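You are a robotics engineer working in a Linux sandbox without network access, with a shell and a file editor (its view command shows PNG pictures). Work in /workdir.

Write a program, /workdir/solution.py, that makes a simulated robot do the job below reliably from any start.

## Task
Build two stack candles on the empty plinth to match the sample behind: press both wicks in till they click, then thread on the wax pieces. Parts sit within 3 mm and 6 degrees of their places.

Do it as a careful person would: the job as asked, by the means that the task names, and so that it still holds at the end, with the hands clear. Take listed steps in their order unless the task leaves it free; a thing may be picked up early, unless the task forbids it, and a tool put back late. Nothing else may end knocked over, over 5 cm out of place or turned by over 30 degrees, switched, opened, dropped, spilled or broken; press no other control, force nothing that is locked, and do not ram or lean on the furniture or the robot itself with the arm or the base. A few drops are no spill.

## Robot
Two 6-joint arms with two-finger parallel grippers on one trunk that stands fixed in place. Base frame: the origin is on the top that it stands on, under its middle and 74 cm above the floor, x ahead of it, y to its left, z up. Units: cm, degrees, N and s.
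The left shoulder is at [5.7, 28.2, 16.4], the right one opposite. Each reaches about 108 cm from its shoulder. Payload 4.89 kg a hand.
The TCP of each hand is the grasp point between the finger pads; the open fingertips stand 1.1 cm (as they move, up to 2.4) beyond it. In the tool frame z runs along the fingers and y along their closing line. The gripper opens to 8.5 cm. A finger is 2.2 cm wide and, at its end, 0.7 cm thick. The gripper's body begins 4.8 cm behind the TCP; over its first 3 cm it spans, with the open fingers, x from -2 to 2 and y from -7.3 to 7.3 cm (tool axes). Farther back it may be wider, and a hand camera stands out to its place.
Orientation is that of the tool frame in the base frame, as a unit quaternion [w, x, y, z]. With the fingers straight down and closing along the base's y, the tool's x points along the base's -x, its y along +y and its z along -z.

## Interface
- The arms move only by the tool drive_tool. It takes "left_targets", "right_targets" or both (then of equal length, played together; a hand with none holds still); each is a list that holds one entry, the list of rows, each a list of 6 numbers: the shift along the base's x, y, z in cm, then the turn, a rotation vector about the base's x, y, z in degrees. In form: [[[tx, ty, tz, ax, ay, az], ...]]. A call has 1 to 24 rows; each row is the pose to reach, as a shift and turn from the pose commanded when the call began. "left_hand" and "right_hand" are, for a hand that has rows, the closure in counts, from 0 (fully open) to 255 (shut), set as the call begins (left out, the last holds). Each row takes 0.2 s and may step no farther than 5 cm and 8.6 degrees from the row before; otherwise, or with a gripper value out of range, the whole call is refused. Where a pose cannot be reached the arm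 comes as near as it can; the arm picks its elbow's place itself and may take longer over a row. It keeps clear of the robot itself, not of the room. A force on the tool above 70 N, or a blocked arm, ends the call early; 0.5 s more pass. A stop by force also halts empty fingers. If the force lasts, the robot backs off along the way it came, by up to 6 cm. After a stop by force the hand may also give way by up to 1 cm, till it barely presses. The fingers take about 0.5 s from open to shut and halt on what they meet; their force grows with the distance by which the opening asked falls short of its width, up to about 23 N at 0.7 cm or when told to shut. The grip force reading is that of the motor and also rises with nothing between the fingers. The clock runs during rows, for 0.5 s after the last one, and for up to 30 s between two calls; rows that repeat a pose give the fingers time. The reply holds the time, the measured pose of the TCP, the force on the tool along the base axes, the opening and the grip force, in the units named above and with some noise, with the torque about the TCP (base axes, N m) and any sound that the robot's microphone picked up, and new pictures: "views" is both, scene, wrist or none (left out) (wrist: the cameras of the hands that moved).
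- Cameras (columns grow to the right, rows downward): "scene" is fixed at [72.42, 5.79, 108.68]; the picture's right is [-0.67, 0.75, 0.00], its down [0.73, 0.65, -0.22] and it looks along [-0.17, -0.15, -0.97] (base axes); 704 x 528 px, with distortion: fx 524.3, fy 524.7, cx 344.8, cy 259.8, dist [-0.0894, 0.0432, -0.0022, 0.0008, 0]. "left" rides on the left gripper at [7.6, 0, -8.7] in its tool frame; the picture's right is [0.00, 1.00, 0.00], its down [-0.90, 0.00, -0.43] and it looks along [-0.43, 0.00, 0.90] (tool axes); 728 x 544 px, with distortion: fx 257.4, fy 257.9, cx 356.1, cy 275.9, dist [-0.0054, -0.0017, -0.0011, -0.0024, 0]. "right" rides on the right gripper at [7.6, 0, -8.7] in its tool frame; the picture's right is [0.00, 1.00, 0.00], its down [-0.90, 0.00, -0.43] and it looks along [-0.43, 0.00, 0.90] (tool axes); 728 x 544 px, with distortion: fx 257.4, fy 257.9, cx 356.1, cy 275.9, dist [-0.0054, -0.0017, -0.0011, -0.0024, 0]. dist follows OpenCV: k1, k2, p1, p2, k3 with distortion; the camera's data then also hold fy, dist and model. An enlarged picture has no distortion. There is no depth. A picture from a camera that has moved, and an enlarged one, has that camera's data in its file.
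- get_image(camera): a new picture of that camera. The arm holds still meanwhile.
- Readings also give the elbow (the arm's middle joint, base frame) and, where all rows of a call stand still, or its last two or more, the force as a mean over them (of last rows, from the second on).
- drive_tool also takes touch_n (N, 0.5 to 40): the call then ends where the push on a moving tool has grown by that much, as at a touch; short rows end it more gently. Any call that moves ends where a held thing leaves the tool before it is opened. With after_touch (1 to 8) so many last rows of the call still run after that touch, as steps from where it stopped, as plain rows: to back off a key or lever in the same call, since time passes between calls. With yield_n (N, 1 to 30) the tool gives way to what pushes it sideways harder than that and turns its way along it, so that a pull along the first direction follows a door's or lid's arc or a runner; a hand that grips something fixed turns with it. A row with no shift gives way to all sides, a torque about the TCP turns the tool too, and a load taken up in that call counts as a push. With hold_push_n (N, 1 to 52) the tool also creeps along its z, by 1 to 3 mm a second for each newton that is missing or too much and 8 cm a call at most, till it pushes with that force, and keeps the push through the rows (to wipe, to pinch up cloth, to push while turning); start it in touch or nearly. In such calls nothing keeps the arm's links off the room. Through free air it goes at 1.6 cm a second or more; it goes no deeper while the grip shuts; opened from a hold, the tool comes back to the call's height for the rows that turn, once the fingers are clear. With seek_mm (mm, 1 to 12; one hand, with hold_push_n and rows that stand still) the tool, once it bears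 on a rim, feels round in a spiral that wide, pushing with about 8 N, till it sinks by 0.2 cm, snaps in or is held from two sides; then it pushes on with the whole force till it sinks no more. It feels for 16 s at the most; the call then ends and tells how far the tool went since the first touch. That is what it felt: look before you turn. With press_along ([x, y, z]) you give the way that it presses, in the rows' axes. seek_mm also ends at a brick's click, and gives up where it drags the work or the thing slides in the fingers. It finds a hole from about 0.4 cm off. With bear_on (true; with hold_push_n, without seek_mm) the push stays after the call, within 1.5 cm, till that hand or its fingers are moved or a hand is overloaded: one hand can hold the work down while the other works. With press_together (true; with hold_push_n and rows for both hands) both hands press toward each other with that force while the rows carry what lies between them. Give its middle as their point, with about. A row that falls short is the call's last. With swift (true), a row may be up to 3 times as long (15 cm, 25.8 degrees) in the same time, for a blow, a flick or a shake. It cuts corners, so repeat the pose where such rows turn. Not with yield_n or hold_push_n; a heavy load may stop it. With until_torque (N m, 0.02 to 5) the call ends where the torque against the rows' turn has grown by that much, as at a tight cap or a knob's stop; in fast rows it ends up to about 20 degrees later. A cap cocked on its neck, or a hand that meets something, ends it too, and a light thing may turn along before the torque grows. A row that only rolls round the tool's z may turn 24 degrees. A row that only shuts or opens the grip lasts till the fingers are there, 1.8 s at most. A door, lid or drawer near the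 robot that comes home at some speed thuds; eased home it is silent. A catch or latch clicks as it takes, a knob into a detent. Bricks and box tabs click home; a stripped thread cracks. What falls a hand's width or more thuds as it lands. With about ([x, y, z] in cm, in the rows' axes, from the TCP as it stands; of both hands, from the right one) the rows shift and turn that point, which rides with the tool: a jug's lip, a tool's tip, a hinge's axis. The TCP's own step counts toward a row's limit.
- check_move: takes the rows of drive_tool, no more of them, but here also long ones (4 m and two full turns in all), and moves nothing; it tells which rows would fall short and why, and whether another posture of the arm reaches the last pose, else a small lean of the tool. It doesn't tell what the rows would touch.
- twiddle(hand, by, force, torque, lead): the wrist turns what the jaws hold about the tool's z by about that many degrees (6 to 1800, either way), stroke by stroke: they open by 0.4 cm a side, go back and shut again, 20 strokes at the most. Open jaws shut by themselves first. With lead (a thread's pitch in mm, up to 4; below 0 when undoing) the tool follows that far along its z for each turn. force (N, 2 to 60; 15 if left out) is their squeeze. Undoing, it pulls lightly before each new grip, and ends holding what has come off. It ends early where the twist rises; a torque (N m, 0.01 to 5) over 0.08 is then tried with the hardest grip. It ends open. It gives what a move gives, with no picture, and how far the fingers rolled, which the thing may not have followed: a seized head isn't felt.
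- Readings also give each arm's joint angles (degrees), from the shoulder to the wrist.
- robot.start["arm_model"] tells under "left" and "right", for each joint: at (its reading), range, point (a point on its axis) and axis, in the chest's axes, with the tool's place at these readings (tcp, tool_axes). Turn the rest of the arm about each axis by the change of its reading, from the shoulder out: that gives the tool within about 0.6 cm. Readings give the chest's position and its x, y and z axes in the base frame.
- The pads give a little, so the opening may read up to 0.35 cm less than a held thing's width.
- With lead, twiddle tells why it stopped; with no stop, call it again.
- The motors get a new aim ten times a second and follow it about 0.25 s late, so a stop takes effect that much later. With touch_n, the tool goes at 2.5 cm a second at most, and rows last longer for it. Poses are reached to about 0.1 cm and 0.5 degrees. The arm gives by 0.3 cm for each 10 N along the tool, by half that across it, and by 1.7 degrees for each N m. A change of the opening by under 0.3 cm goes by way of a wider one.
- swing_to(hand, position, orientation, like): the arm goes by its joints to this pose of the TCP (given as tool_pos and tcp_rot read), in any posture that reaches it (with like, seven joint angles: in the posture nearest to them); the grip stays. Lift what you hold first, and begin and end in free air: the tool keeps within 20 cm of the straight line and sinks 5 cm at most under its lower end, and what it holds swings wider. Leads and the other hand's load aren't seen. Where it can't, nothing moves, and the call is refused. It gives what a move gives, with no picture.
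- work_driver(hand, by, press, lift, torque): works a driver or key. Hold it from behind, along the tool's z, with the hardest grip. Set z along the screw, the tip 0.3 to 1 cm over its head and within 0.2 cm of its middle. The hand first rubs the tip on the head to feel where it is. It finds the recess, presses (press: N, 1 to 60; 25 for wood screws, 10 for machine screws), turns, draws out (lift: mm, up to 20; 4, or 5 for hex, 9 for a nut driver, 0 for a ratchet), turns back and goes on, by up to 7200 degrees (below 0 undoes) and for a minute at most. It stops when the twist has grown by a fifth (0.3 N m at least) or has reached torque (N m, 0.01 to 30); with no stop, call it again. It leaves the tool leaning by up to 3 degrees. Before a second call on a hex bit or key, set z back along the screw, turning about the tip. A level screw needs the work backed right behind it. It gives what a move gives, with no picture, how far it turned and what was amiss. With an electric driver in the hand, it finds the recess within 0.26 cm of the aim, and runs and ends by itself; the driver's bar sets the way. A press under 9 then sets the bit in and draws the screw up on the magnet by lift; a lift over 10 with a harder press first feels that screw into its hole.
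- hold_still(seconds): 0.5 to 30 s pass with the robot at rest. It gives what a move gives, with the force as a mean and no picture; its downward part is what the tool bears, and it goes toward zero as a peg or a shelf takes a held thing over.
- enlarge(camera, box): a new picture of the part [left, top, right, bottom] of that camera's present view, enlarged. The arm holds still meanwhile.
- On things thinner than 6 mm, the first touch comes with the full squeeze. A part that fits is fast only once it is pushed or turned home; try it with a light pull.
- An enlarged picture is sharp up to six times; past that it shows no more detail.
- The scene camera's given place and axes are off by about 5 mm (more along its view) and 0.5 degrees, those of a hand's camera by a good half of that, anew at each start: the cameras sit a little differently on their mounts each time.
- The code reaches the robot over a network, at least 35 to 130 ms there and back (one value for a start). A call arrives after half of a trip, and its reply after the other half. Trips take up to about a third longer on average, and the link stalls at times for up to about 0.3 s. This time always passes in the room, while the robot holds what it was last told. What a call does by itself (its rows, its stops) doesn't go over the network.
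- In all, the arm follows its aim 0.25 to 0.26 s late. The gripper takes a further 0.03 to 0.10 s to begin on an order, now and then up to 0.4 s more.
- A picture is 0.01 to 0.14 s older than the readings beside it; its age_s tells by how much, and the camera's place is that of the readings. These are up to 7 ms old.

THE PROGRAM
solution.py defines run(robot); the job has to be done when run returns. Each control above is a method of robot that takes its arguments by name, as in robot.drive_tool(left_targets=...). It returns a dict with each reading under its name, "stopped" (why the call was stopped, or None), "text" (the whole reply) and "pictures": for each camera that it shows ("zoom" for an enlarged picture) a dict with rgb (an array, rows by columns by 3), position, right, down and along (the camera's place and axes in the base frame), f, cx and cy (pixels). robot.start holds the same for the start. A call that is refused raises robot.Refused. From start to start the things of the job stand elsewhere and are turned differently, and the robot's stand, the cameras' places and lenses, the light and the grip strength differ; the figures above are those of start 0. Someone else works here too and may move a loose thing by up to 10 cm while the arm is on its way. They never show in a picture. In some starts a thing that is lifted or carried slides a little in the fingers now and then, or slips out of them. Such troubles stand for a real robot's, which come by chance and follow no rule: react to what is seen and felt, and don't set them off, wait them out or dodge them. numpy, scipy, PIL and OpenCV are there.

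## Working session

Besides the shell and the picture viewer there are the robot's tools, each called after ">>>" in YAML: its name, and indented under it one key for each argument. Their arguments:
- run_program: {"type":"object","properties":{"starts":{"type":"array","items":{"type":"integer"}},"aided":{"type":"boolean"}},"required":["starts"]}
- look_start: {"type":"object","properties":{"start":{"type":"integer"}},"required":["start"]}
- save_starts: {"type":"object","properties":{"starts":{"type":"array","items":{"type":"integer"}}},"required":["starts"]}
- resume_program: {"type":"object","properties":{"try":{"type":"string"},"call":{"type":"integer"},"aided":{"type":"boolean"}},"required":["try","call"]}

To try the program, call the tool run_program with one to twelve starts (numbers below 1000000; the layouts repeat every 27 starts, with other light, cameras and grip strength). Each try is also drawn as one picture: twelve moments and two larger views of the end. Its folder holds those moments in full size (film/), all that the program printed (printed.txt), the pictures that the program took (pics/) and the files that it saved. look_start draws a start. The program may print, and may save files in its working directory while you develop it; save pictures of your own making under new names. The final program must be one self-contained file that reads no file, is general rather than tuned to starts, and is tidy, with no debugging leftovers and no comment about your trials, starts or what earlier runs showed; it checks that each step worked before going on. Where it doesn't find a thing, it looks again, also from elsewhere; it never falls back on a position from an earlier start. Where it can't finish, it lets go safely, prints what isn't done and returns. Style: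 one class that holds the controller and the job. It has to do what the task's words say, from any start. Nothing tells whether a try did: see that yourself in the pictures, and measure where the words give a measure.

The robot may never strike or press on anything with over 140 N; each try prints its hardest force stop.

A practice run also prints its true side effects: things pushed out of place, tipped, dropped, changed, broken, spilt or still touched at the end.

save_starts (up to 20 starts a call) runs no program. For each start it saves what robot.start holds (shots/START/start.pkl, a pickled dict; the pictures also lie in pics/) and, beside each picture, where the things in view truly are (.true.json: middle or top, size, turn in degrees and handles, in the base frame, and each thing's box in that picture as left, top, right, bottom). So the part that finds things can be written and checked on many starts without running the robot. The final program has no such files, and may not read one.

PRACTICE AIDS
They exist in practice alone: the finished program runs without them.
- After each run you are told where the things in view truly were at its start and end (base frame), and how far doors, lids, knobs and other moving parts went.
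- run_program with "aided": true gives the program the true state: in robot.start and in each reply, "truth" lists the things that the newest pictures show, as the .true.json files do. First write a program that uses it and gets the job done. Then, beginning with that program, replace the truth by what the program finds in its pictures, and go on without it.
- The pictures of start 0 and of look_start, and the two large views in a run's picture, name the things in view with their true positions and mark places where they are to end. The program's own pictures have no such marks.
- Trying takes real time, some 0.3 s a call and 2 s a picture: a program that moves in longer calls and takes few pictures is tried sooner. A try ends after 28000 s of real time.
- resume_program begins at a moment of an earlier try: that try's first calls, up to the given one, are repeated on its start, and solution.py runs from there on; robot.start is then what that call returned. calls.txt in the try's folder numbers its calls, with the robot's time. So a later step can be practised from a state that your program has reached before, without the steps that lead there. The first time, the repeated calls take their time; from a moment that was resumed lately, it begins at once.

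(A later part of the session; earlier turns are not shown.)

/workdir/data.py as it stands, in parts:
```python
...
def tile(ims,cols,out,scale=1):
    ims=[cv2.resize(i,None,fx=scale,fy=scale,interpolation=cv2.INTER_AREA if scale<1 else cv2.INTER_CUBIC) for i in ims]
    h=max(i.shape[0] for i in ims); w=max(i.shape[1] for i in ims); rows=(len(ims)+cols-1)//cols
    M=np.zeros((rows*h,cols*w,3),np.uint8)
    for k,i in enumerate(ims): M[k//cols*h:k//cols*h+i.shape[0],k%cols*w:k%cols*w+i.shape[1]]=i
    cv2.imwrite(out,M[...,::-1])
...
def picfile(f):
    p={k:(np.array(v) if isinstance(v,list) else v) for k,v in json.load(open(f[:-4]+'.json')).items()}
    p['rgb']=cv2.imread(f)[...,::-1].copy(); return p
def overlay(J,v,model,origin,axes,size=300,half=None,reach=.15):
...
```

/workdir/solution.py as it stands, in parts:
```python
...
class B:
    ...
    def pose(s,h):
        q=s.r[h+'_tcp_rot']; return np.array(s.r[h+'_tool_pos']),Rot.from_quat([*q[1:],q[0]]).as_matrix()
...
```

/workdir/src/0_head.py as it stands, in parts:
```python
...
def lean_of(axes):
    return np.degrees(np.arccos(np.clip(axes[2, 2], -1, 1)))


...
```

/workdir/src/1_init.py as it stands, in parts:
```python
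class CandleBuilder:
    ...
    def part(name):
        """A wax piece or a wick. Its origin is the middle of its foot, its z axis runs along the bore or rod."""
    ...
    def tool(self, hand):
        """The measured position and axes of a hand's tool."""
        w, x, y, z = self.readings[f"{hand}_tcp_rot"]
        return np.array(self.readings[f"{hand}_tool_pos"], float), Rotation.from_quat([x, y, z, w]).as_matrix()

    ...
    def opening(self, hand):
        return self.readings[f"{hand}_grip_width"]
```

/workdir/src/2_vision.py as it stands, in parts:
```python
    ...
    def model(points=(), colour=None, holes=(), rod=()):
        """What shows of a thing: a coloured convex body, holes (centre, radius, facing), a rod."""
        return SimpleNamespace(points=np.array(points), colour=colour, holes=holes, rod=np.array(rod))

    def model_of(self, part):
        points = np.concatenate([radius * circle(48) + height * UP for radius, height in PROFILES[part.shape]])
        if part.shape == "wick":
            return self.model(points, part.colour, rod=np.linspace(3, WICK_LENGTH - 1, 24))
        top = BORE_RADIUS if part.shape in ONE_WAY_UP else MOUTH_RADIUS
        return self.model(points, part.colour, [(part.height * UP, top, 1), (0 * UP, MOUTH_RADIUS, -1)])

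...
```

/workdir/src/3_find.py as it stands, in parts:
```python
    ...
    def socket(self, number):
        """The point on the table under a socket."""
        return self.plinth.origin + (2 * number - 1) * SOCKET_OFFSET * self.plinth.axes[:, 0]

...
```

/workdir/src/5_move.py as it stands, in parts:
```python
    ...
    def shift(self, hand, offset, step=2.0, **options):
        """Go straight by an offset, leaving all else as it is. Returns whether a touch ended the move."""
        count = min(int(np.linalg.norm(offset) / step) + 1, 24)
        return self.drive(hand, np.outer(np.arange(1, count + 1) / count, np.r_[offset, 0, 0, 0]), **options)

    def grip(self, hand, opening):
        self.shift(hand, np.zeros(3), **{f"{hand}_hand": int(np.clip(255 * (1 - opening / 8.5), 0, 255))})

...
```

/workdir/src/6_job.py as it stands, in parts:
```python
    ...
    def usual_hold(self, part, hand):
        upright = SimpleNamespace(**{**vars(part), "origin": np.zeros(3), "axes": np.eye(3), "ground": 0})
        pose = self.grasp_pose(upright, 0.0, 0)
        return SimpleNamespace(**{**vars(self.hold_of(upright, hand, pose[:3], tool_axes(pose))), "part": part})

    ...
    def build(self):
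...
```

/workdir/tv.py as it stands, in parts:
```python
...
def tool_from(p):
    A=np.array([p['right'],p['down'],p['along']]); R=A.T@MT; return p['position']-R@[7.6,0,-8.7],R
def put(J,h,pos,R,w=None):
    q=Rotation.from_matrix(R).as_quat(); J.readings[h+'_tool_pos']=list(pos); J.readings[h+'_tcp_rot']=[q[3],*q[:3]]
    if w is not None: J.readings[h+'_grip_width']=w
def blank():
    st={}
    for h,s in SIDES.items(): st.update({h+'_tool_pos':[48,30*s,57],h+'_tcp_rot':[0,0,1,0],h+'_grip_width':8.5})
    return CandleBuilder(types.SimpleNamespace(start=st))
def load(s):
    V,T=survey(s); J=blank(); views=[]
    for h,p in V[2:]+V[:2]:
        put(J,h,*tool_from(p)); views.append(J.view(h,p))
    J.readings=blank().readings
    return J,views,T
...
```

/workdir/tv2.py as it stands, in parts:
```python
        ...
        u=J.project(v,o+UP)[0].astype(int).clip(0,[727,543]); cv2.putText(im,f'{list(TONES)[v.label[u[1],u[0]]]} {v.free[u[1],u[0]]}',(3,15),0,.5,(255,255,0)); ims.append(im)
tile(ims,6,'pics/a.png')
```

```bash
cd /workdir
cat > dev.py <<'E'


import pickle, time
class Dev(CandleBuilder):
    def __init__(s, robot):
        super().__init__(robot); s.f = open("log.txt", "w"); s.n = 0; s.truth = robot.start.get("truth"); s.dump = []; s.sounds = ""; s.t0 = time.time()
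    def say(s, *a):
        print(f"[{s.n}|{s.readings['time']:.0f}]", *a, file=s.f, flush=True)
    def ask(s, c, **a):
        r = super().ask(c, **a); s.n += 1
        if r.get("truth"): s.truth = r["truth"]
        if r.get("heard"): s.say("   heard", r["heard"]); s.sounds += "".join(w[0] for w in re.findall("snap|click|pop|thud", str(r["heard"])))
        if r.get("stopped") and "as was asked" not in r["stopped"]: s.say("   STOPPED", r["stopped"])
        if "touch_n" in a and (r.get("stopped") or a["touch_n"] != 6):
            h = [k[:-8] for k in a if k.endswith("_targets")][0]; s.say("   touch", a["touch_n"], bool(r.get("stopped")), r[h + "_tool_pos"], r[h + "_ft_force"], r[h + "_grip_width"])
        return r
    def view(s, hand, picture):
        v = super().view(hand, picture); v.n = s.n; return v
    def true(s, part, near):
        c = [t for t in s.truth or [] if (("wick" in t["name"]) if part.shape == "wick" else t["name"] == f"{part.colour} wax {part.shape}")]
        return min(c, key=lambda t: np.linalg.norm(t["centre"] - near)) if c else None
    def err(s, part, origin, axes):
        c = origin + axes[:, 2] * (WICK_LENGTH if part.shape == "wick" else part.height) / 2; t = s.true(part, c)
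        return f"err {(c - t['centre']).round(2)} tilt {lean_of(axes):.1f}/{t['tilt']}" if t else f"at {origin.round(2)} lean {lean_of(axes):.1f}"
    def install(s, part, number):
        s.say("==", part.name, number); s.sounds += "|"; super().install(part, number)
    def choose_grasp(s, part, number):
        r = super().choose_grasp(part, number); s.say(" grasp", r[0], round(r[1]), round(r[2]), part.origin.round(1)); return r
    def still_there(s, part, hand):
        b = part.origin; r = super().still_there(part, hand)
        s.say(" look", r, "moved", (part.origin - b).round(2), s.err(part, part.origin, part.axes), f"score {part.fit.score:.2f}")
        if not r: s.sounds += "M"
        return r
    def search(s, part, near):
        s.say(" search", near.round(1)); s.sounds += "S"; super().search(part, near); s.say(" found", part.origin.round(1), s.err(part, part.origin, part.axes), f"score {part.fit.score:.2f}")
    def search_plinth(s):
        s.say(" search plinth"); s.sounds += "L"; super().search_plinth(); s.say(" plinth", s.plinth.origin.round(2))
    def set_down(s):
        s.say(" set down"); s.sounds += "D"; super().set_down()
    def measure_hold(s, view):
        l = s.load; before = l.origin.copy(), l.axes.copy(); r = super().measure_hold(view); f = s.hold_fit; u = s.usual_hold(l.part, l.hand)
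        d = (l.origin - u.origin) @ u.axes; a = np.degrees(l.axes[:, 2] @ u.axes)
        s.say(" hold", r, "d", d.round(2), "lean", a[:2].round(1), f"o {f.outline:.2f} h {f.hole:.2f} r {f.rod:.2f} w {s.opening(l.hand)}", s.err(l.part, f.origin, f.axes))
        s.dump.append(("hold", view.n, l.hand, l.part.colour + " " + l.part.shape, view.tool, s.opening(l.hand), before, f, dict(s.mounts))); return r
    def measure_target(s, part, number, views):
        r = super().measure_target(part, number, views); f = s.target_fit
        s.say(" target", f.origin.round(2), "off", (f.origin - s.socket(number))[:2].round(2), f"lean {lean_of(f.axes):.1f} h {f.hole:.2f} r {f.rod:.2f}", "heading", round(s.pose(s.load.hand)[3]))
        s.dump.append(("target", [v.n for v in views], s.load.hand, part.shape, [v.tool for v in views], s.opening(s.load.hand), s.socket(number), f, dict(s.mounts))); return r
    def align(s, load, place):
        n = s.n; super().align(load, place); p, R = s.tool(load.hand)
        s.say(" align", s.n - n, (p + R @ (load.origin + load.axes[:, 2] * load.part.height / 2) - place)[:2].round(2), p, f"lean {lean_of(R @ load.axes):.1f}")
    def let_go(s):
        s.sounds += "."; super().let_go()
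    def run(s):
        try: super().run()
        finally:
            pickle.dump(s.dump, open("dump.pkl", "wb")); print(s.sounds, s.n, "calls", round(s.readings["time"]), "s", round(time.time() - s.t0), "real")


def run(robot):
    Dev(robot).run()
E
cat > build.sh <<'E'
#!/bin/bash
cd /workdir; cat src/*.py > solution.py
[ -n "$1" ] && cat dev.py >> solution.py
[ -n "$2" ] && cat $2 >> solution.py
python -m py_compile solution.py && wc -l solution.py
E
chmod +x build.sh; ./build.sh dev
```

```text
1119 solution.py
```

>>> run_program:
  starts: [2]
  aided: true

```text
start 2: the program ran to its end; ended at 587 s after 370 calls; force stops 0; side effects: none; picture: runs/015_start2/film.png
truly, at the start (base frame, cm): candle plinth middle [30.0, -13.1, 1.0], turned 90.0 degrees; green wax disc middle [52.2, -32.8, 0.8], turned 26.0 degrees; pink wax ball middle [31.5, 27.5, 1.7], turned -8.0 degrees; yellow wax spindle middle [54.6, -1.4, 1.2], turned 127.0 degrees; purple wax drum middle [43.2, -37.9, 1.4], turned -132.0 degrees; orange wax cone middle [45.3, 21.5, 1.4], turned 125.0 degrees; cream wax dome middle [54.9, 6.7, 1.0], turned -30.0 degrees; orange wax drum middle [41.8, -10.0, 1.4], turned -175.0 degrees; pink wax spindle middle [51.0, -19.5, 1.2], turned 83.0 degrees; blue wax disc middle [44.7, 7.8, 0.8], turned 135.0 degrees; green wax cone middle [43.2, -21.0, 1.4], turned 110.0 degrees; yellow wax ball middle [51.3, -10.7, 1.7], turned 15.0 degrees; purple wax dome middle [54.7, 21.1, 1.0], turned 95.0 degrees; brass footed wick middle [36.2, -28.8, 9.1], turned 67.0 degrees; brass footed wick middle [35.4, 6.5, 9.1], turned -73.0 degrees
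truly, at the end (base frame, cm): candle plinth middle [30.0, -13.1, 1.0], turned 90.0 degrees; green wax disc middle [29.9, -18.1, 3.7], turned 27.0 degrees; pink wax ball middle [29.9, -18.1, 6.2], turned 22.0 degrees; yellow wax spindle middle [29.9, -18.0, 9.1], turned 129.0 degrees; purple wax drum middle [38.1, -29.3, 1.8], turned -90.0 degrees; orange wax cone middle [45.3, 21.5, 1.4], turned 125.0 degrees; cream wax dome middle [54.9, 6.7, 1.0], turned -30.0 degrees; orange wax drum middle [30.0, -8.0, 4.3], turned 155.0 degrees; pink wax spindle middle [29.9, -8.1, 6.9], turned 127.0 degrees; blue wax disc middle [29.8, -8.1, 8.9], turned -179.0 degrees; green wax cone middle [29.8, -8.1, 11.1], turned 174.0 degrees; yellow wax ball middle [51.3, -10.7, 1.7], turned 15.0 degrees; purple wax dome middle [54.7, 21.1, 1.0], turned 95.0 degrees; brass footed wick middle [29.9, -8.1, 10.3], turned 53.0 degrees; brass footed wick middle [30.0, -18.1, 10.3], turned -42.0 degrees
Stopped: the purple drum could not be put in place
|s.|s.|.p|.|.|.|.|ps.|M.|D.SD.SD.SD.SD.SD.SD.SD.S 370 calls 587 s 597 real
```

```bash
cd /workdir && cut -c1-170 runs/015_start2/log.txt | head -130
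```

```text
[14|16] == wick 0
[14|16]  grasp right 210 0 [35.5  6.4 -0. ]
[17|26]  look True moved [-0.05 -0.01  0.  ] err [ 0.01 -0.12 -0.05] tilt 0.0/0 score 0.86
[19|28]  look True moved [ 0.11  0.09 -0.  ] err [ 0.13 -0.03 -0.05] tilt 0.0/0 score 0.71
[23|35]  hold True d [ 0.36  0.08 -0.41] lean [-5.8 -0.3] o 0.76 h 0.00 r 0.72 w 3.71 err [ 0.7   0.41 -0.41] tilt 5.8/0
[27|40]  hold True d [ 0.36  0.05 -0.36] lean [-4.9 -0.6] o 0.78 h 0.00 r 0.55 w 3.71 err [ 0.31  0.58 -0.26] tilt 2.1/3
[27|40]  target [ 30.06 -18.17   1.91] off [-0.  0.] lean 0.0 h 0.46 r 0.00 heading 240
[36|47]  align 8 [-0.01  0.1 ] [ 30.65 -17.     6.71] lean 2.1
[37|49]    touch 4 True [30.59, -17.11, 5.16] [0.7, 0.1, -1.2] 3.71
[38|50]    touch 8 True [30.6, -17.09, 5.11] [0.1, -0.2, 0.7] 3.71
[39|52]    heard snap
[39|52]    touch 8 False [30.6, -17.08, 4.61] [0.4, 1.3, -2.7] 3.71
[41|54] == wick 1
[41|54]  grasp right 195 0 [ 36.3 -29.   -0. ]
[44|58]  look True moved [-0.01  0.04  0.  ] err [ 0.05 -0.13 -0.05] tilt 0.0/0 score 0.85
[46|59]  look True moved [ 0.06  0.04 -0.  ] err [ 0.11 -0.09 -0.05] tilt 0.0/0 score 0.70
[50|66]  hold True d [ 0.2   0.07 -0.36] lean [-3.2  0. ] o 0.74 h 0.00 r 0.77 w 3.75 err [ 0.45  0.05 -0.35] tilt 3.1/0
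[54|71]  hold True d [ 0.1   0.05 -0.24] lean [-2.1 -0. ] o 0.76 h 0.00 r 0.51 w 3.75 err [ 0.43 -0.04 -0.26] tilt 0.7/3
[54|71]  target [29.99 -8.16  1.64] off [-0.06  0.01] lean 0.0 h 0.47 r 0.00 heading 180
[57|74]  align 2 [-0.01  0.02] [31.03 -8.1   6.57] lean 0.1
[58|76]    heard snap
[58|76]    touch 4 True [31.14, -8.11, 4.52] [1.5, 1.2, -3.0] 3.75
[59|78]    touch 8 True [31.12, -8.11, 4.52] [1.1, -0.1, 0.0] 3.75
[61|80] == green disc 0
[61|80]  grasp right 180 0 [ 52.4 -33.1   0. ]
[64|84]  look True moved [-0.03  0.11 -0.  ] err [ 0.14 -0.15  0.  ] tilt 0.0/0 score 0.47
[68|91]  hold True d [ 0.02 -0.    0.32] lean [0.  0.2] o 0.78 h 0.74 r 0.00 w 5.36 err [ 0.25 -0.05  0.4 ] tilt 0.2/0
[72|96]  hold True d [0.01 0.01 0.3 ] lean [-0.2  0.3] o 0.81 h 0.57 r 0.00 w 5.36 err [ 0.22 -0.12  0.39] tilt 0.4/0
[72|96]  target [ 30.09 -18.17  19.3 ] off [0.02 0.01] lean 0.0 h 0.00 r 0.92 heading 180
[78|101]  align 5 [-0.02 -0.01] [ 30.97 -18.16  22.72] lean 0.4
[79|109]    touch 4 True [31.0, -18.11, 5.46] [1.4, 0.7, -0.2] 5.36
[80|110]    heard pop
[81|111] == orange drum 1
[81|111]  grasp right 270 0 [ 41.9 -10.2  -0. ]
[84|116]  look True moved [-0.05  0.07  0.  ] err [ 0.03 -0.08  0.  ] tilt 0.0/0 score 0.78
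[88|123]  hold True d [ 0.12  0.08 -0.37] lean [-0.7 -1.4] o 0.57 h 0.74 r 0.00 w 3.76 err [ 0.03 -0.13 -0.31] tilt 1.5/1
[92|127]  hold True d [ 0.11  0.06 -0.2 ] lean [-3.4 -0.6] o 0.50 h 0.79 r 0.00 w 3.76 err [ 0.06 -0.1  -0.08] tilt 3.0/0
[92|127]  target [30.02 -8.05 19.3 ] off [-0.03  0.12] lean 0.0 h 0.00 r 0.92 heading 240
[93|129]  align 0 [ 0.01 -0.03] [30.52 -7.14 23.55] lean 0.9
[94|137]    touch 4 True [30.44, -7.15, 5.69] [1.3, 0.0, -0.6] 3.76
[96|139] == pink ball 0
[96|139]  grasp right 120 0 [31.6 27.5 -0. ]
[99|145]  look True moved [-0.   -0.14  0.  ] err [ 0.08 -0.19  0.  ] tilt 0.0/0 score 0.62
[103|152]  hold True d [-0.11 -0.02  0.31] lean [-0.3  0.1] o 0.85 h 0.77 r 0.00 w 4.11 err [ 0.15 -0.19  0.25] tilt 0.5/0
[107|158]  hold True d [-0.12  0.02  0.32] lean [-0.4  0. ] o 0.85 h 0.64 r 0.00 w 4.11 err [ 0.23 -0.11  0.35] tilt 0.1/1
[107|158]  target [ 30.06 -18.18  19.3 ] off [-0.01 -0.01] lean 0.0 h 0.00 r 0.92 heading 150
[113|163]  align 5 [-0.02 -0.  ] [ 30.84 -18.63  22.9 ] lean 0.1
[114|171]    touch 4 True [30.84, -18.66, 7.06] [0.7, -0.5, 0.1] 4.11
[116|173] == pink spindle 1
[116|173]  grasp right 150 0 [ 51.1 -19.6  -0. ]
[119|177]  look True moved [-0.03 -0.01  0.  ] err [ 0.11 -0.12  0.  ] tilt 0.0/0 score 0.73
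[123|184]  hold True d [0.13 0.07 0.2 ] lean [-0.1 -1. ] o 0.88 h 0.75 r 0.00 w 4.84 err [ 0.17 -0.12  0.22] tilt 1.1/1
[127|188]  hold True d [0.2  0.06 0.24] lean [-0.  -0.8] o 0.76 h 0.76 r 0.00 w 4.84 err [ 0.2  -0.03  0.29] tilt 0.9/1
[127|188]  target [30.05 -8.11 19.3 ] off [0.   0.06] lean 0.0 h 0.00 r 0.90 heading 195
[136|196]  align 8 [-0.02 -0.  ] [31.13 -7.77 22.82] lean 0.9
[137|202]    touch 4 True [31.13, -7.76, 8.26] [0.2, -0.4, 1.2] 4.8
[139|205] == yellow spindle 0
[139|205]  grasp right 165 0 [54.7 -1.5  0. ]
[142|208]  look True moved [-0.   -0.02 -0.  ] err [ 0.08 -0.08  0.  ] tilt 0.0/0 score 0.74
[146|215]  hold True d [-0.11  0.09  0.35] lean [-0.  -1.9] o 0.87 h 0.69 r 0.00 w 4.77 err [ 0.17 -0.15  0.23] tilt 2.1/2
[150|220]  hold True d [-0.08  0.09  0.35] lean [ 0.5 -1.9] o 0.88 h 0.62 r 0.00 w 4.77 err [ 0.2  -0.05  0.24] tilt 1.7/2
[150|220]  target [ 30.06 -18.19  19.3 ] off [-0.01 -0.02] lean 0.0 h 0.00 r 0.92 heading 165
[153|223]  align 2 [-0.01  0.03] [ 30.93 -18.35  22.68] lean 2.0
[154|229]    touch 4 True [30.95, -18.26, 10.31] [1.0, -0.1, 1.5] 4.77
[156|231] == blue disc 1
[156|231]  grasp right 150 0 [44.8  7.8  0. ]
[159|235]  look True moved [ 0.01 -0.04 -0.  ] err [ 0.12 -0.06  0.  ] tilt 0.0/0 score 0.43
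[163|242]  hold True d [-0.06 -0.    0.5 ] lean [ 0.  -0.2] o 0.78 h 0.73 r 0.00 w 5.5 err [ 0.22 -0.11  0.36] tilt 0.2/0
[167|246]  hold True d [-0.02  0.05  0.51] lean [ 0.3 -0. ] o 0.86 h 0.72 r 0.00 w 5.5 err [0.21 0.01 0.37] tilt 0.3/0
[167|246]  target [30.06 -8.12 19.3 ] off [0.01 0.06] lean 0.0 h 0.00 r 0.92 heading 195
[176|254]  align 8 [-0.04 -0.05] [30.85 -7.89 22.49] lean 0.3
[177|260]    heard pop, snap
[177|260]    touch 4 True [30.86, -7.8, 10.46] [0.9, 0.0, 0.3] 5.5
[179|262] == green cone 1
[179|262]  grasp right 195 0 [ 43.3 -21.2   0. ]
[182|266]  look False moved [-2.05  6.66 -0.  ] err [ 0.03 -0.09  0.  ] tilt 0.0/0 score 0.69
[182|266]  grasp right 120 0 [ 41.2 -14.5   0. ]
[185|270]  look True moved [-0.01 -0.09  0.  ] err [ 0.02 -0.18  0.  ] tilt 0.0/0 score 0.68
[189|277]  hold True d [ 0.03 -0.06  0.32] lean [-0.2  0. ] o 0.61 h 0.79 r 0.00 w 4.25 err [ 0.11 -0.18  0.28] tilt 0.1/0
[193|282]  hold True d [0.09 0.04 0.37] lean [-0. -0.] o 0.63 h 0.76 r 0.00 w 4.25 err [ 0.22 -0.04  0.41] tilt 0.1/0
[193|282]  target [30.05 -8.16 19.3 ] off [0.   0.02] lean 0.0 h 0.00 r 0.92 heading 180
[195|284]  align 1 [-0.02 -0.02] [31.15 -8.14 22.7 ] lean 0.2
[196|289]    touch 4 True [31.14, -8.13, 12.26] [0.8, -0.6, 0.7] 4.25
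[198|292] == purple drum 0
[198|292]  grasp right 195 0 [ 43.3 -38.1  -0. ]
[201|296]  look True moved [-0.03  0.09  0.  ] err [ 0.11 -0.09  0.  ] tilt 0.0/0 score 0.78
[205|303]  hold True d [-0.14  0.03 -0.08] lean [0.2 0.6] o 0.64 h 0.70 r 0.00 w 3.63 err [ 0.05 -0.02 -0.13] tilt 0.4/0
[209|307]  hold False d [-0.22  0.05 -0.46] lean [ 7.1 -0.1] o 0.58 h 0.37 r 0.00 w 3.63 err [-0.05  0.01 -0.43] tilt 7.1/0
[209|307]  set down
[211|314]    touch 2 True [37.58, -28.88, 2.73] [-0.4, 0.1, -0.2] 3.63
[213|316]  search [ 36.3 -28.9  -0.2]
[223|330]  found [ 36.4 -29.    2.7] err [ 0.09 -0.07 -0.08] tilt 178.5/0 score 0.79
[223|330]  grasp right 45 90 [ 36.4 -29.    2.7]
[226|335]  look True moved [-0.25 -0.17  0.05] err [-0.19 -0.27 -0.04] tilt 179.3/0 score 0.79
[230|342]  hold False d [-0.93 -0.07  1.31] lean [57.2 -0.1] o 0.57 h 0.00 r 0.00 w 3.76 err [-0.06 -0.17 -0.01] tilt 177.1/0
[230|342]  set down
[233|354]    touch 2 True [36.75, -28.94, 2.8] [-0.1, 0.5, 1.0] 3.76
[235|356]  search [ 36.3 -28.9   1.5]
[245|370]  found [ 35.9 -28.8   1.8] err [ 0.03 -0.14 -0.02] tilt 91.0/90 score 0.77
[245|370]  grasp right 178 30 [ 35.9 -28.8   1.8]
[248|375]  look True moved [0.06 0.02 0.02] err [ 0.09 -0.12 -0.  ] tilt 91.0/90 score 0.77
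[252|382]  hold False d [-1.26  0.04  1.03] lean [49.8  0.4] o 0.86 h 0.00 r 0.00 w 3.78 err [ 0.08 -0.03  0.22] tilt 90.3/90
[252|382]  set down
[254|388]    touch 2 True [36.27, -29.24, 2.95] [-0.1, 0.5, 1.0] 3.78
[256|391]  search [ 36.1 -29.3   1.4]
[266|404]  found [ 36.7 -29.3   2.7] err [ 0.06 -0.1  -0.08] tilt 179.2/180 score 0.78
[266|404]  grasp right 45 90 [ 36.7 -29.3   2.7]
[269|410]  look True moved [-0.19 -0.13  0.05] err [-0.16 -0.24 -0.03] tilt 178.7/180 score 0.78
[273|417]  hold False d [-0.61 -0.03  0.83] lean [56.5  0.4] o 0.61 h 0.00 r 0.00 w 3.76 err [-0.51 -0.49 -0.35] tilt 170.8/180
[273|417]  set down
[276|429]    touch 2 True [37.18, -28.89, 2.62] [0.7, 0.3, 0.7] 3.76
[278|432]  search [ 36.3 -28.9   1. ]
[288|446]  found [ 33.7 -29.2   1.8] err [ 0.1  -0.03  0.04] tilt 89.6/90 score 0.80
[288|446]  grasp right 181 0 [ 33.7 -29.2   1.8]
[291|450]  look True moved [ 0.03 -0.03  0.04] err [ 0.13 -0.07  0.06] tilt 90.1/90 score 0.80
[295|458]  hold False d [1.23 0.03 1.62] lean [-57.3  -1. ] o 0.84 h 0.00 r 0.00 w 3.81 err [ 0.16 -0.03  0.24] tilt 90.7/90
[295|458]  set down
[297|463]    touch 2 True [38.75, -29.39, 3.18] [0.2, 0.0, -0.1] 3.81
[299|466]  search [ 36.5 -29.4   2. ]
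[307|476]  found [ 36.5 -29.6   1.8] err [ 0.05 -0.03 -0.02] tilt 89.8/90 score 0.79
[307|476]  grasp right 181 0 [ 36.5 -29.6   1.8]
[310|479]  look True moved [ 0.01 -0.    0.01] err [ 0.07 -0.06  0.  ] tilt 89.6/90 score 0.79
[314|486]  hold False d [1.3  0.02 1.74] lean [-57.3   0.3] o 0.85 h 0.00 r 0.00 w 3.81 err [ 0.21 -0.07  0.2 ] tilt 90.6/90
[314|486]  set down
[316|491]    touch 2 True [38.79, -29.57, 3.05] [0.8, 0.0, 1.2] 3.81
[318|494]  search [ 36.4 -29.6   2. ]
[326|504]  found [ 39.2 -29.6   1.8] err [ 0.05 -0.   -0.01] tilt 90.3/90 score 0.79
[326|504]  grasp right -180 30 [ 39.2 -29.6   1.8]
[329|507]  look True moved [ 0.06 -0.03  0.02] err [ 0.11 -0.03  0.01] tilt 90.5/90 score 0.79
[333|514]  hold False d [-1.37  0.08  1.02] lean [49.8 -0.3] o 0.84 h 0.00 r 0.00 w 3.79 err [ 0.08 -0.08  0.28] tilt 90.3/90
```

View /workdir/runs/015_start2/film.png

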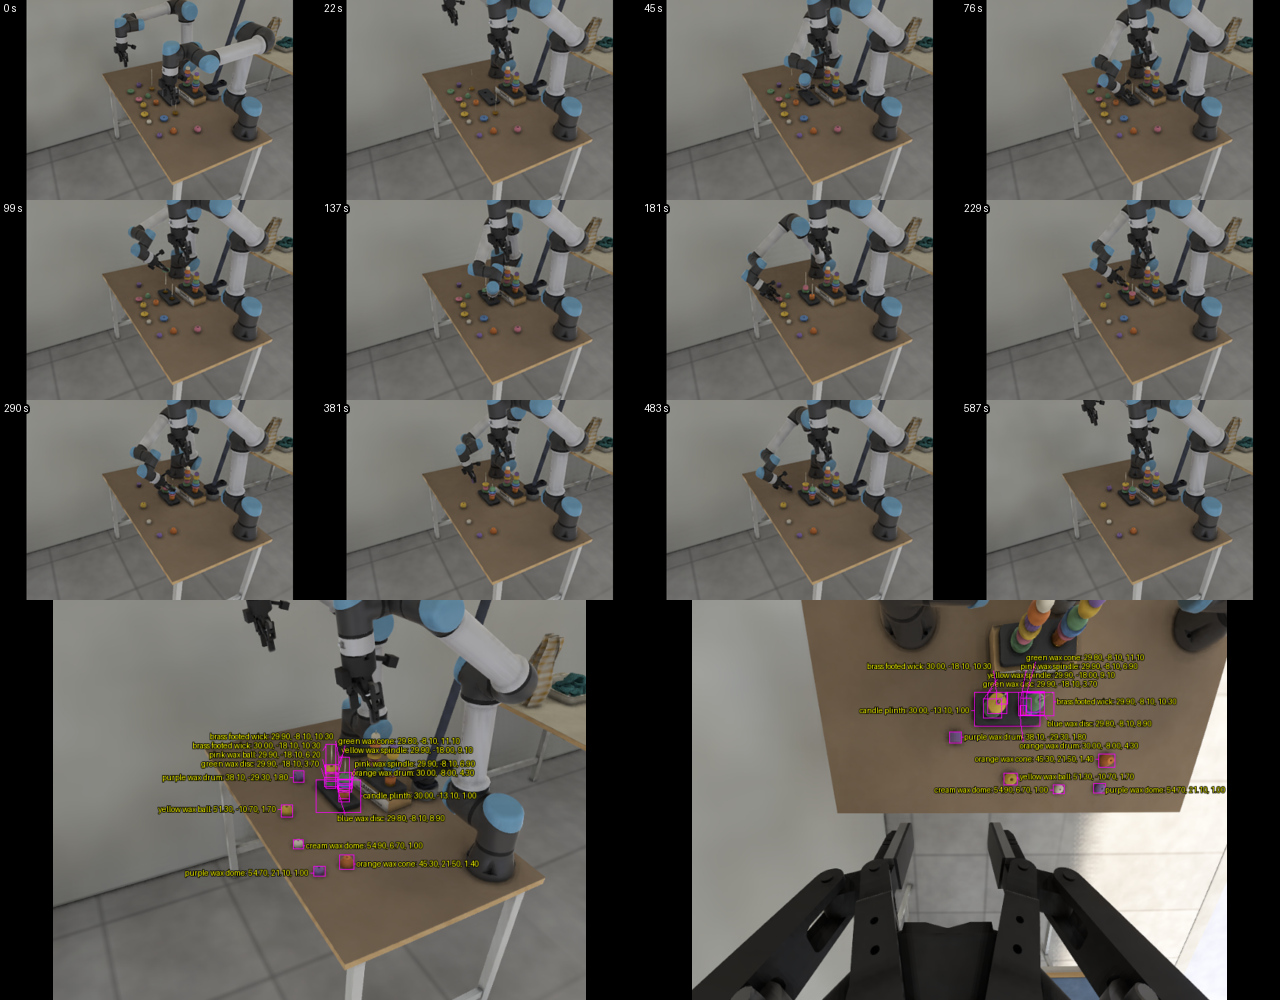

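```bash
cd /workdir && sed -n 77,82p runs/015_start2/calls.txt | cut -c1-200; cat > exp.py <<'E'

class Exp(Dev):
    def tr(s,tag):
        s.ask("get_image",camera="right"); print(tag,[(t["name"][:5],t["centre"],t["tilt"],t["foot_top_z"]) for t in s.truth if ("wick" in t["name"] or "green wax disc" in t["name"]) and abs(t["centre"][1]+18)<2], s.sounds, s.readings["right_ft_force"])
    def run(s):
        h="right"; s.tr("after pop"); p=s.pose(h)
        s.shift(h,3*UP); s.tr("up")
        s.grip(h,5.3); s.shift(h,-1*UP); s.grip(h,0); s.tr("rod gripped")
        for k in range(8):
            s.shift(h,0.04*UP); print(s.readings["right_ft_force"],s.pose(h)[2],s.sounds)
        s.shift(h,0.5*UP); s.tr("pulled")
def run(robot): Exp(robot).run()
E
./build.sh dev exp.py
```

```text
77 100.1 s drive_tool
78 100.8 s drive_tool
79 108.8 s drive_tool
80 109.7 s drive_tool
81 111.3 s drive_tool
82 112.8 s drive_tool
1131 solution.py
```

>>> resume_program:
  try: "015_start2"
  call: 80
  aided: true

```text
start 2: the program ran to its end; ended at 121 s after 17 calls; force stops 0; side effects: stack wick is still touched; picture: runs/016_start2/film.png
truly, at the start (base frame, cm): candle plinth middle [30.0, -13.1, 1.0], turned 90.0 degrees; green wax disc middle [52.2, -32.8, 0.8], turned 26.0 degrees; pink wax ball middle [31.5, 27.5, 1.7], turned -8.0 degrees; yellow wax spindle middle [54.6, -1.4, 1.2], turned 127.0 degrees; purple wax drum middle [43.2, -37.9, 1.4], turned -132.0 degrees; orange wax cone middle [45.3, 21.5, 1.4], turned 125.0 degrees; cream wax dome middle [54.9, 6.7, 1.0], turned -30.0 degrees; orange wax drum middle [41.8, -10.0, 1.4], turned -175.0 degrees; pink wax spindle middle [51.0, -19.5, 1.2], turned 83.0 degrees; blue wax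 disc middle [44.7, 7.8, 0.8], turned 135.0 degrees; green wax cone middle [43.2, -21.0, 1.4], turned 110.0 degrees; yellow wax ball middle [51.3, -10.7, 1.7], turned 15.0 degrees; purple wax dome middle [54.7, 21.1, 1.0], turned 95.0 degrees; brass footed wick middle [36.2, -28.8, 9.1], turned 67.0 degrees; brass footed wick middle [35.4, 6.5, 9.1], turned -73.0 degrees
truly, at the end (base frame, cm): candle plinth middle [29.9, -13.1, 1.0], turned 90.0 degrees; green wax disc middle [29.9, -18.2, 4.4], turned 28.0 degrees; pink wax ball middle [31.5, 27.5, 1.7], turned -8.0 degrees; yellow wax spindle middle [54.6, -1.4, 1.2], turned 127.0 degrees; purple wax drum middle [43.2, -37.9, 1.4], turned -132.0 degrees; orange wax cone middle [45.3, 21.5, 1.4], turned 125.0 degrees; cream wax dome middle [54.9, 6.7, 1.0], turned -30.0 degrees; orange wax drum middle [41.8, -10.0, 1.4], turned -175.0 degrees; pink wax spindle middle [51.0, -19.5, 1.2], turned 83.0 degrees; blue wax disc middle [44.7, 7.8, 0.8], turned 135.0 degrees; green wax cone middle [43.2, -21.0, 1.4], turned 110.0 degrees; yellow wax ball middle [51.3, -10.7, 1.7], turned 15.0 degrees; purple wax dome middle [54.7, 21.1, 1.0], turned 95.0 degrees; brass footed wick middle [29.9, -8.1, 10.3], turned 52.0 degrees; brass footed wick middle [30.0, -18.2, 10.9], turned -42.0 degrees; finished sample middle [14.7, -7.4, 12.2], turned 95.0 degrees
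after pop [('green', [29.9, -18.1, 3.7], 0, [2.9, 4.5]), ('brass', [29.9, -18.1, 10.3], 0, [1.2, 19.3])]  [0.3, -0.2, -0.6]
up [('green', [29.9, -18.1, 3.7], 0, [2.9, 4.5]), ('brass', [29.9, -18.1, 10.3], 0, [1.2, 19.3])]  [0.3, -0.1, -0.5]
rod gripped [('green', [29.9, -18.1, 3.7], 0, [2.9, 4.5]), ('brass', [30.0, -18.1, 10.3], 0, [1.2, 19.3])] s [0.7, 2.1, 1.0]
[-0.4, 2.3, 0.5] 7.59 s
[1.2, 2.4, 0.4] 7.59 s
[1.2, 1.3, 0.5] 7.62 sp
[0.5, 1.2, 0.3] 7.71 sp
[0.6, 0.5, 0.2] 7.7 sp
[0.1, -0.4, -0.6] 7.77 sp
[0.7, 0.3, 0.0] 7.77 sp
[-0.6, 1.2, -1.5] 7.81 sp
pulled [('green', [29.9, -18.2, 4.4], 0, [3.6, 5.2]), ('brass', [30.0, -18.2, 10.9], 0, [1.9, 20.0])] sp [0.4, 0.3, -1.7]
```

```bash
cd /workdir && cat > exp.py <<'E'

class Exp(Dev):
    def st(s,tag,d,**k):
        s.sounds=""; r=s.shift("right",np.array(d,float),**k); print(tag,d,s.readings["right_tool_pos"],s.readings["right_ft_force"],s.readings["right_grip_width"],s.sounds)
    def g(s,w):
        s.sounds=""; s.grip("right",w); print("grip",w,s.readings["right_tool_pos"],s.readings["right_ft_force"],s.readings["right_grip_width"],s.sounds)
    def run(s):
        s.g(4.1)
        for k in range(6): s.st("down",[0,0,-.08])
        s.st("up",[0,0,.3]); s.st("up",[0,0,.3]); s.st("up",[0,0,.3])
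        for d in ([.1,0,0],[.1,0,0],[-.2,0,0],[-.1,0,0],[-.1,0,0],[.2,0,0]): s.st("side",d)
        s.st("down",[0,0,-.3])
        for k in range(6): s.st("down",[0,0,-.08])
        s.g(6.9)
def run(robot): Exp(robot).run()
E
./build.sh dev exp.py
```

```text
1134 solution.py
```

>>> resume_program:
  try: "015_start2"
  call: 80

```text
start 2: the program ran to its end; ended at 129 s after 24 calls; force stops 0; side effects: none; picture: runs/017_start2/film.png
truly, at the start (base frame, cm): candle plinth middle [30.0, -13.1, 1.0], turned 90.0 degrees; green wax disc middle [52.2, -32.8, 0.8], turned 26.0 degrees; pink wax ball middle [31.5, 27.5, 1.7], turned -8.0 degrees; yellow wax spindle middle [54.6, -1.4, 1.2], turned 127.0 degrees; purple wax drum middle [43.2, -37.9, 1.4], turned -132.0 degrees; orange wax cone middle [45.3, 21.5, 1.4], turned 125.0 degrees; cream wax dome middle [54.9, 6.7, 1.0], turned -30.0 degrees; orange wax drum middle [41.8, -10.0, 1.4], turned -175.0 degrees; pink wax spindle middle [51.0, -19.5, 1.2], turned 83.0 degrees; blue wax disc middle [44.7, 7.8, 0.8], turned 135.0 degrees; green wax cone middle [43.2, -21.0, 1.4], turned 110.0 degrees; yellow wax ball middle [51.3, -10.7, 1.7], turned 15.0 degrees; purple wax dome middle [54.7, 21.1, 1.0], turned 95.0 degrees; brass footed wick middle [36.2, -28.8, 9.1], turned 67.0 degrees; brass footed wick middle [35.4, 6.5, 9.1], turned -73.0 degrees
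truly, at the end (base frame, cm): candle plinth middle [29.9, -13.1, 1.0], turned 90.0 degrees; green wax disc middle [29.9, -18.1, 3.7], turned 30.0 degrees; pink wax ball middle [31.5, 27.5, 1.7], turned -8.0 degrees; yellow wax spindle middle [54.6, -1.4, 1.2], turned 127.0 degrees; purple wax drum middle [43.2, -37.9, 1.4], turned -132.0 degrees; orange wax cone middle [45.3, 21.5, 1.4], turned 125.0 degrees; cream wax dome middle [54.9, 6.7, 1.0], turned -30.0 degrees; orange wax drum middle [41.8, -10.0, 1.4], turned -175.0 degrees; pink wax spindle middle [51.0, -19.5, 1.2], turned 83.0 degrees; blue wax disc middle [44.7, 7.8, 0.8], turned 135.0 degrees; green wax cone middle [43.2, -21.0, 1.4], turned 110.0 degrees; yellow wax ball middle [51.3, -10.7, 1.7], turned 15.0 degrees; purple wax dome middle [54.7, 21.1, 1.0], turned 95.0 degrees; brass footed wick middle [29.9, -8.1, 10.3], turned 52.0 degrees; brass footed wick middle [30.0, -18.1, 10.3], turned -42.0 degrees; finished sample middle [14.7, -7.4, 12.2], turned 95.0 degrees
grip 4.1 [30.9, -18.2, 5.47] [1.6, 0.7, 0.6] 5.37 
down [0, 0, -0.08] [30.98, -18.19, 5.46] [-0.9, 1.3, 4.1] 5.37 s
down [0, 0, -0.08] [30.98, -18.19, 5.46] [-0.6, -0.1, 3.6] 5.37 
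down [0, 0, -0.08] [31.04, -18.18, 5.4] [-0.2, 0.9, 7.0] 5.3 
down [0, 0, -0.08] [31.04, -18.18, 5.4] [-0.2, 0.2, 7.1] 5.3 
down [0, 0, -0.08] [31.04, -18.18, 5.4] [2.2, 1.8, 10.0] 5.3 
down [0, 0, -0.08] [31.05, -18.18, 5.39] [1.7, 1.5, 14.5] 5.3 
up [0, 0, 0.3] [31.0, -18.2, 5.39] [1.5, 1.7, 2.7] 5.3 p
up [0, 0, 0.3] [31.0, -18.21, 5.59] [0.0, 1.0, -0.6] 5.3 
up [0, 0, 0.3] [30.99, -18.21, 5.93] [-0.2, 0.3, -0.2] 5.3 
side [0.1, 0, 0] [30.99, -18.21, 5.93] [-0.6, -0.5, -0.2] 5.3 
side [0.1, 0, 0] [31.21, -18.14, 5.93] [-0.2, -0.1, -0.5] 5.3 
side [-0.2, 0, 0] [31.01, -18.15, 5.89] [0.0, 0.4, -0.2] 5.3 
side [-0.1, 0, 0] [30.93, -18.16, 5.93] [2.0, 1.4, -0.2] 5.3 
side [-0.1, 0, 0] [30.82, -18.23, 5.94] [1.6, 0.4, 0.5] 5.3 
side [0.2, 0, 0] [30.95, -18.17, 5.9] [1.7, 0.9, 0.2] 5.3 
down [0, 0, -0.3] [30.95, -18.19, 5.62] [0.3, -0.1, -0.2] 5.3 
down [0, 0, -0.08] [30.96, -18.15, 5.5] [-0.3, -0.3, 0.4] 5.3 
down [0, 0, -0.08] [30.96, -18.15, 5.5] [0.4, 0.5, 0.4] 5.3 
down [0, 0, -0.08] [31.01, -18.18, 5.43] [1.5, 0.1, 1.0] 5.3 s
down [0, 0, -0.08] [31.01, -18.18, 5.42] [-0.2, 0.0, 3.4] 5.3 
down [0, 0, -0.08] [31.02, -18.18, 5.41] [-0.8, 1.1, 8.0] 5.3 
down [0, 0, -0.08] [31.02, -18.18, 5.41] [-0.7, 0.3, 8.0] 5.3 
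grip 6.9 [31.01, -18.18, 5.41] [-0.4, -0.2, 0.3] 6.88
```

```bash
cd /workdir && python - <<'E'
s=open('exp.py').read()
a=s.index('    def run(s):'); s=s[:a]+'''    def run(s):
        s.st("down",[0,0,-11.9],step=1.0)
        for k in range(12): s.st("down",[0,0,-.1])
        s.g(6.5)
def run(robot): Exp(robot).run()
'''
open('exp.py','w').write(s)
E
./build.sh dev exp.py
```

```text
1130 solution.py
```

>>> resume_program:
  try: "015_start2"
  call: 153

```text
start 2: the program ran to its end; ended at 237 s after 14 calls; force stops 0; side effects: none; picture: runs/018_start2/film.png
truly, at the start (base frame, cm): candle plinth middle [30.0, -13.1, 1.0], turned 90.0 degrees; green wax disc middle [52.2, -32.8, 0.8], turned 26.0 degrees; pink wax ball middle [31.5, 27.5, 1.7], turned -8.0 degrees; yellow wax spindle middle [54.6, -1.4, 1.2], turned 127.0 degrees; purple wax drum middle [43.2, -37.9, 1.4], turned -132.0 degrees; orange wax cone middle [45.3, 21.5, 1.4], turned 125.0 degrees; cream wax dome middle [54.9, 6.7, 1.0], turned -30.0 degrees; orange wax drum middle [41.8, -10.0, 1.4], turned -175.0 degrees; pink wax spindle middle [51.0, -19.5, 1.2], turned 83.0 degrees; blue wax disc middle [44.7, 7.8, 0.8], turned 135.0 degrees; green wax cone middle [43.2, -21.0, 1.4], turned 110.0 degrees; yellow wax ball middle [51.3, -10.7, 1.7], turned 15.0 degrees; purple wax dome middle [54.7, 21.1, 1.0], turned 95.0 degrees; brass footed wick middle [36.2, -28.8, 9.1], turned 67.0 degrees; brass footed wick middle [35.4, 6.5, 9.1], turned -73.0 degrees
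truly, at the end (base frame, cm): candle plinth middle [30.0, -13.1, 1.0], turned 90.0 degrees; green wax disc middle [29.9, -18.1, 3.7], turned 27.0 degrees; pink wax ball middle [29.9, -18.1, 6.2], turned 22.0 degrees; yellow wax spindle middle [29.9, -18.1, 9.1], turned 129.0 degrees; purple wax drum middle [43.2, -37.9, 1.4], turned -132.0 degrees; orange wax cone middle [45.3, 21.5, 1.4], turned 125.0 degrees; cream wax dome middle [54.9, 6.7, 1.0], turned -30.0 degrees; orange wax drum middle [30.0, -8.0, 4.3], turned 155.0 degrees; pink wax spindle middle [29.9, -8.1, 6.9], turned 127.0 degrees; blue wax disc middle [44.7, 7.8, 0.8], turned 135.0 degrees; green wax cone middle [43.2, -21.0, 1.4], turned 110.0 degrees; yellow wax ball middle [51.3, -10.7, 1.7], turned 15.0 degrees; purple wax dome middle [54.7, 21.1, 1.0], turned 95.0 degrees; brass footed wick middle [29.9, -8.1, 10.3], turned 53.0 degrees; brass footed wick middle [30.0, -18.1, 10.3], turned -42.0 degrees; finished sample middle [14.7, -7.4, 12.2], turned 95.0 degrees
down [0, 0, -11.9] [30.9, -18.36, 10.83] [-0.3, -0.2, -0.4] 4.75 
down [0, 0, -0.1] [30.92, -18.35, 10.76] [-0.1, -0.3, -0.2] 4.75 
down [0, 0, -0.1] [30.89, -18.36, 10.65] [-0.1, -0.3, -0.7] 4.75 
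down [0, 0, -0.1] [30.89, -18.35, 10.55] [0.9, 0.3, -0.8] 4.75 
down [0, 0, -0.1] [30.9, -18.39, 10.45] [0.6, 1.0, -1.2] 4.75 
down [0, 0, -0.1] [30.95, -18.38, 10.34] [1.2, -0.2, 0.1] 4.75 s
down [0, 0, -0.1] [30.96, -18.37, 10.33] [0.8, 0.8, 3.4] 4.75 
down [0, 0, -0.1] [30.97, -18.37, 10.32] [0.2, -0.6, 7.7] 4.75 
down [0, 0, -0.1] [30.99, -18.36, 10.3] [-0.6, 0.7, 10.7] 4.75 p
down [0, 0, -0.1] [31.0, -18.33, 10.3] [0.5, -0.4, 14.8] 4.75 
down [0, 0, -0.1] [30.99, -18.35, 10.29] [-0.6, 2.0, 20.0] 4.75 
down [0, 0, -0.1] [31.03, -18.33, 10.27] [-2.0, 0.1, 23.0] 4.75 
down [0, 0, -0.1] [31.0, -18.37, 10.25] [-0.9, 0.5, 22.0] 4.75 
grip 6.5 [30.99, -18.38, 10.28] [0.5, 0.4, 0.3] 6.53 s
```

```bash
cd /workdir
cat > td.py <<'E'
from tv import *
import os
def views_from(run):
    """yield dump entries with rebuilt views"""
    D=pickle.load(open(f'{run}/dump.pkl','rb')); J=blank()
    for h in SIDES:
        p=picfile(f'{run}/pics/000_{h}.png'); put(J,h,*tool_from(p)); J.view(h,p)
    def mk(n,h,tool,w):
        put(J,h,*tool,w); return J.view(h,picfile(f'{run}/pics/{n:03d}_zoom.png'))
    for kind,n,h,name,tool,w,before,f,mounts in D:
        J.mounts=mounts
        yield J,kind,n,h,name,(mk(n,h,tool,w) if kind=='hold' else [mk(a,h,b,w) for a,b in zip(n,tool)]),before,f
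if __name__=='__main__':
    ims=[]; want=eval(sys.argv[2])
    for J,kind,n,h,name,v,before,f in views_from(sys.argv[1]):
        if kind=='hold' and n in want:
            m=J.model_of(J.part(name)); ims.append(overlay(J,v,m,f.origin,f.axes,400,reach=.1))
        if kind=='target' and n[-1] in want and len(sys.argv)>3:
            m=J.model(holes=[(0*UP,SOCKET_RADIUS,1)]) if name=='wick' else J.model(rod=np.linspace(-5,-.4,24))
            ims+=[overlay(J,a,m,f.origin,f.axes,400,reach=.1) for a in v]
    tile(ims,4,'pics/a.png')
E
python td.py runs/015_start2 "[23,27,72,92,107,127,167,193,205,209]" ; cp pics/a.png pics/b.png; python td.py runs/015_start2 "[27,54,72]" t
```

```text
Traceback (most recent call last):
  File "/workdir/td.py", line 15, in <module>
    for J,kind,n,h,name,v,before,f in views_from(sys.argv[1]):
                                      ~~~~~~~~~~^^^^^^^^^^^^^
  File "/workdir/td.py", line 12, in views_from
    yield J,kind,n,h,name,(mk(n,h,tool,w) if kind=='hold' else [mk(a,h,b,w) for a,b in zip(n,tool)]),before,f
                           ~~^^^^^^^^^^^^
  File "/workdir/td.py", line 9, in mk
    put(J,h,*tool,w); return J.view(h,picfile(f'{run}/pics/{n:03d}_zoom.png'))
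                                      ~~~~~~~^^^^^^^^^^^^^^^^^^^^^^^^^^^^^^^^
  File "/workdir/data.py", line 13, in picfile
    p={k:(np.array(v) if isinstance(v,list) else v) for k,v in json.load(open(f[:-4]+'.json')).items()}
                                                                         ~~~~^^^^^^^^^^^^^^^^
FileNotFoundError: [Errno 2] No such file or directory: 'runs/015_start2/pics/023_zoom.json'
Traceback (most recent call last):
  File "/workdir/td.py", line 15, in <module>
    for J,kind,n,h,name,v,before,f in views_from(sys.argv[1]):
                                      ~~~~~~~~~~^^^^^^^^^^^^^
  File "/workdir/td.py", line 12, in views_from
    yield J,kind,n,h,name,(mk(n,h,tool,w) if kind=='hold' else [mk(a,h,b,w) for a,b in zip(n,tool)]),before,f
                           ~~^^^^^^^^^^^^
  File "/workdir/td.py", line 9, in mk
    put(J,h,*tool,w); return J.view(h,picfile(f'{run}/pics/{n:03d}_zoom.png'))
                                      ~~~~~~~^^^^^^^^^^^^^^^^^^^^^^^^^^^^^^^^
  File "/workdir/data.py", line 13, in picfile
    p={k:(np.array(v) if isinstance(v,list) else v) for k,v in json.load(open(f[:-4]+'.json')).items()}
                                                                         ~~~~^^^^^^^^^^^^^^^^
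FileNotFoundError: [Errno 2] No such file or directory: 'runs/015_start2/pics/023_zoom.json'
```

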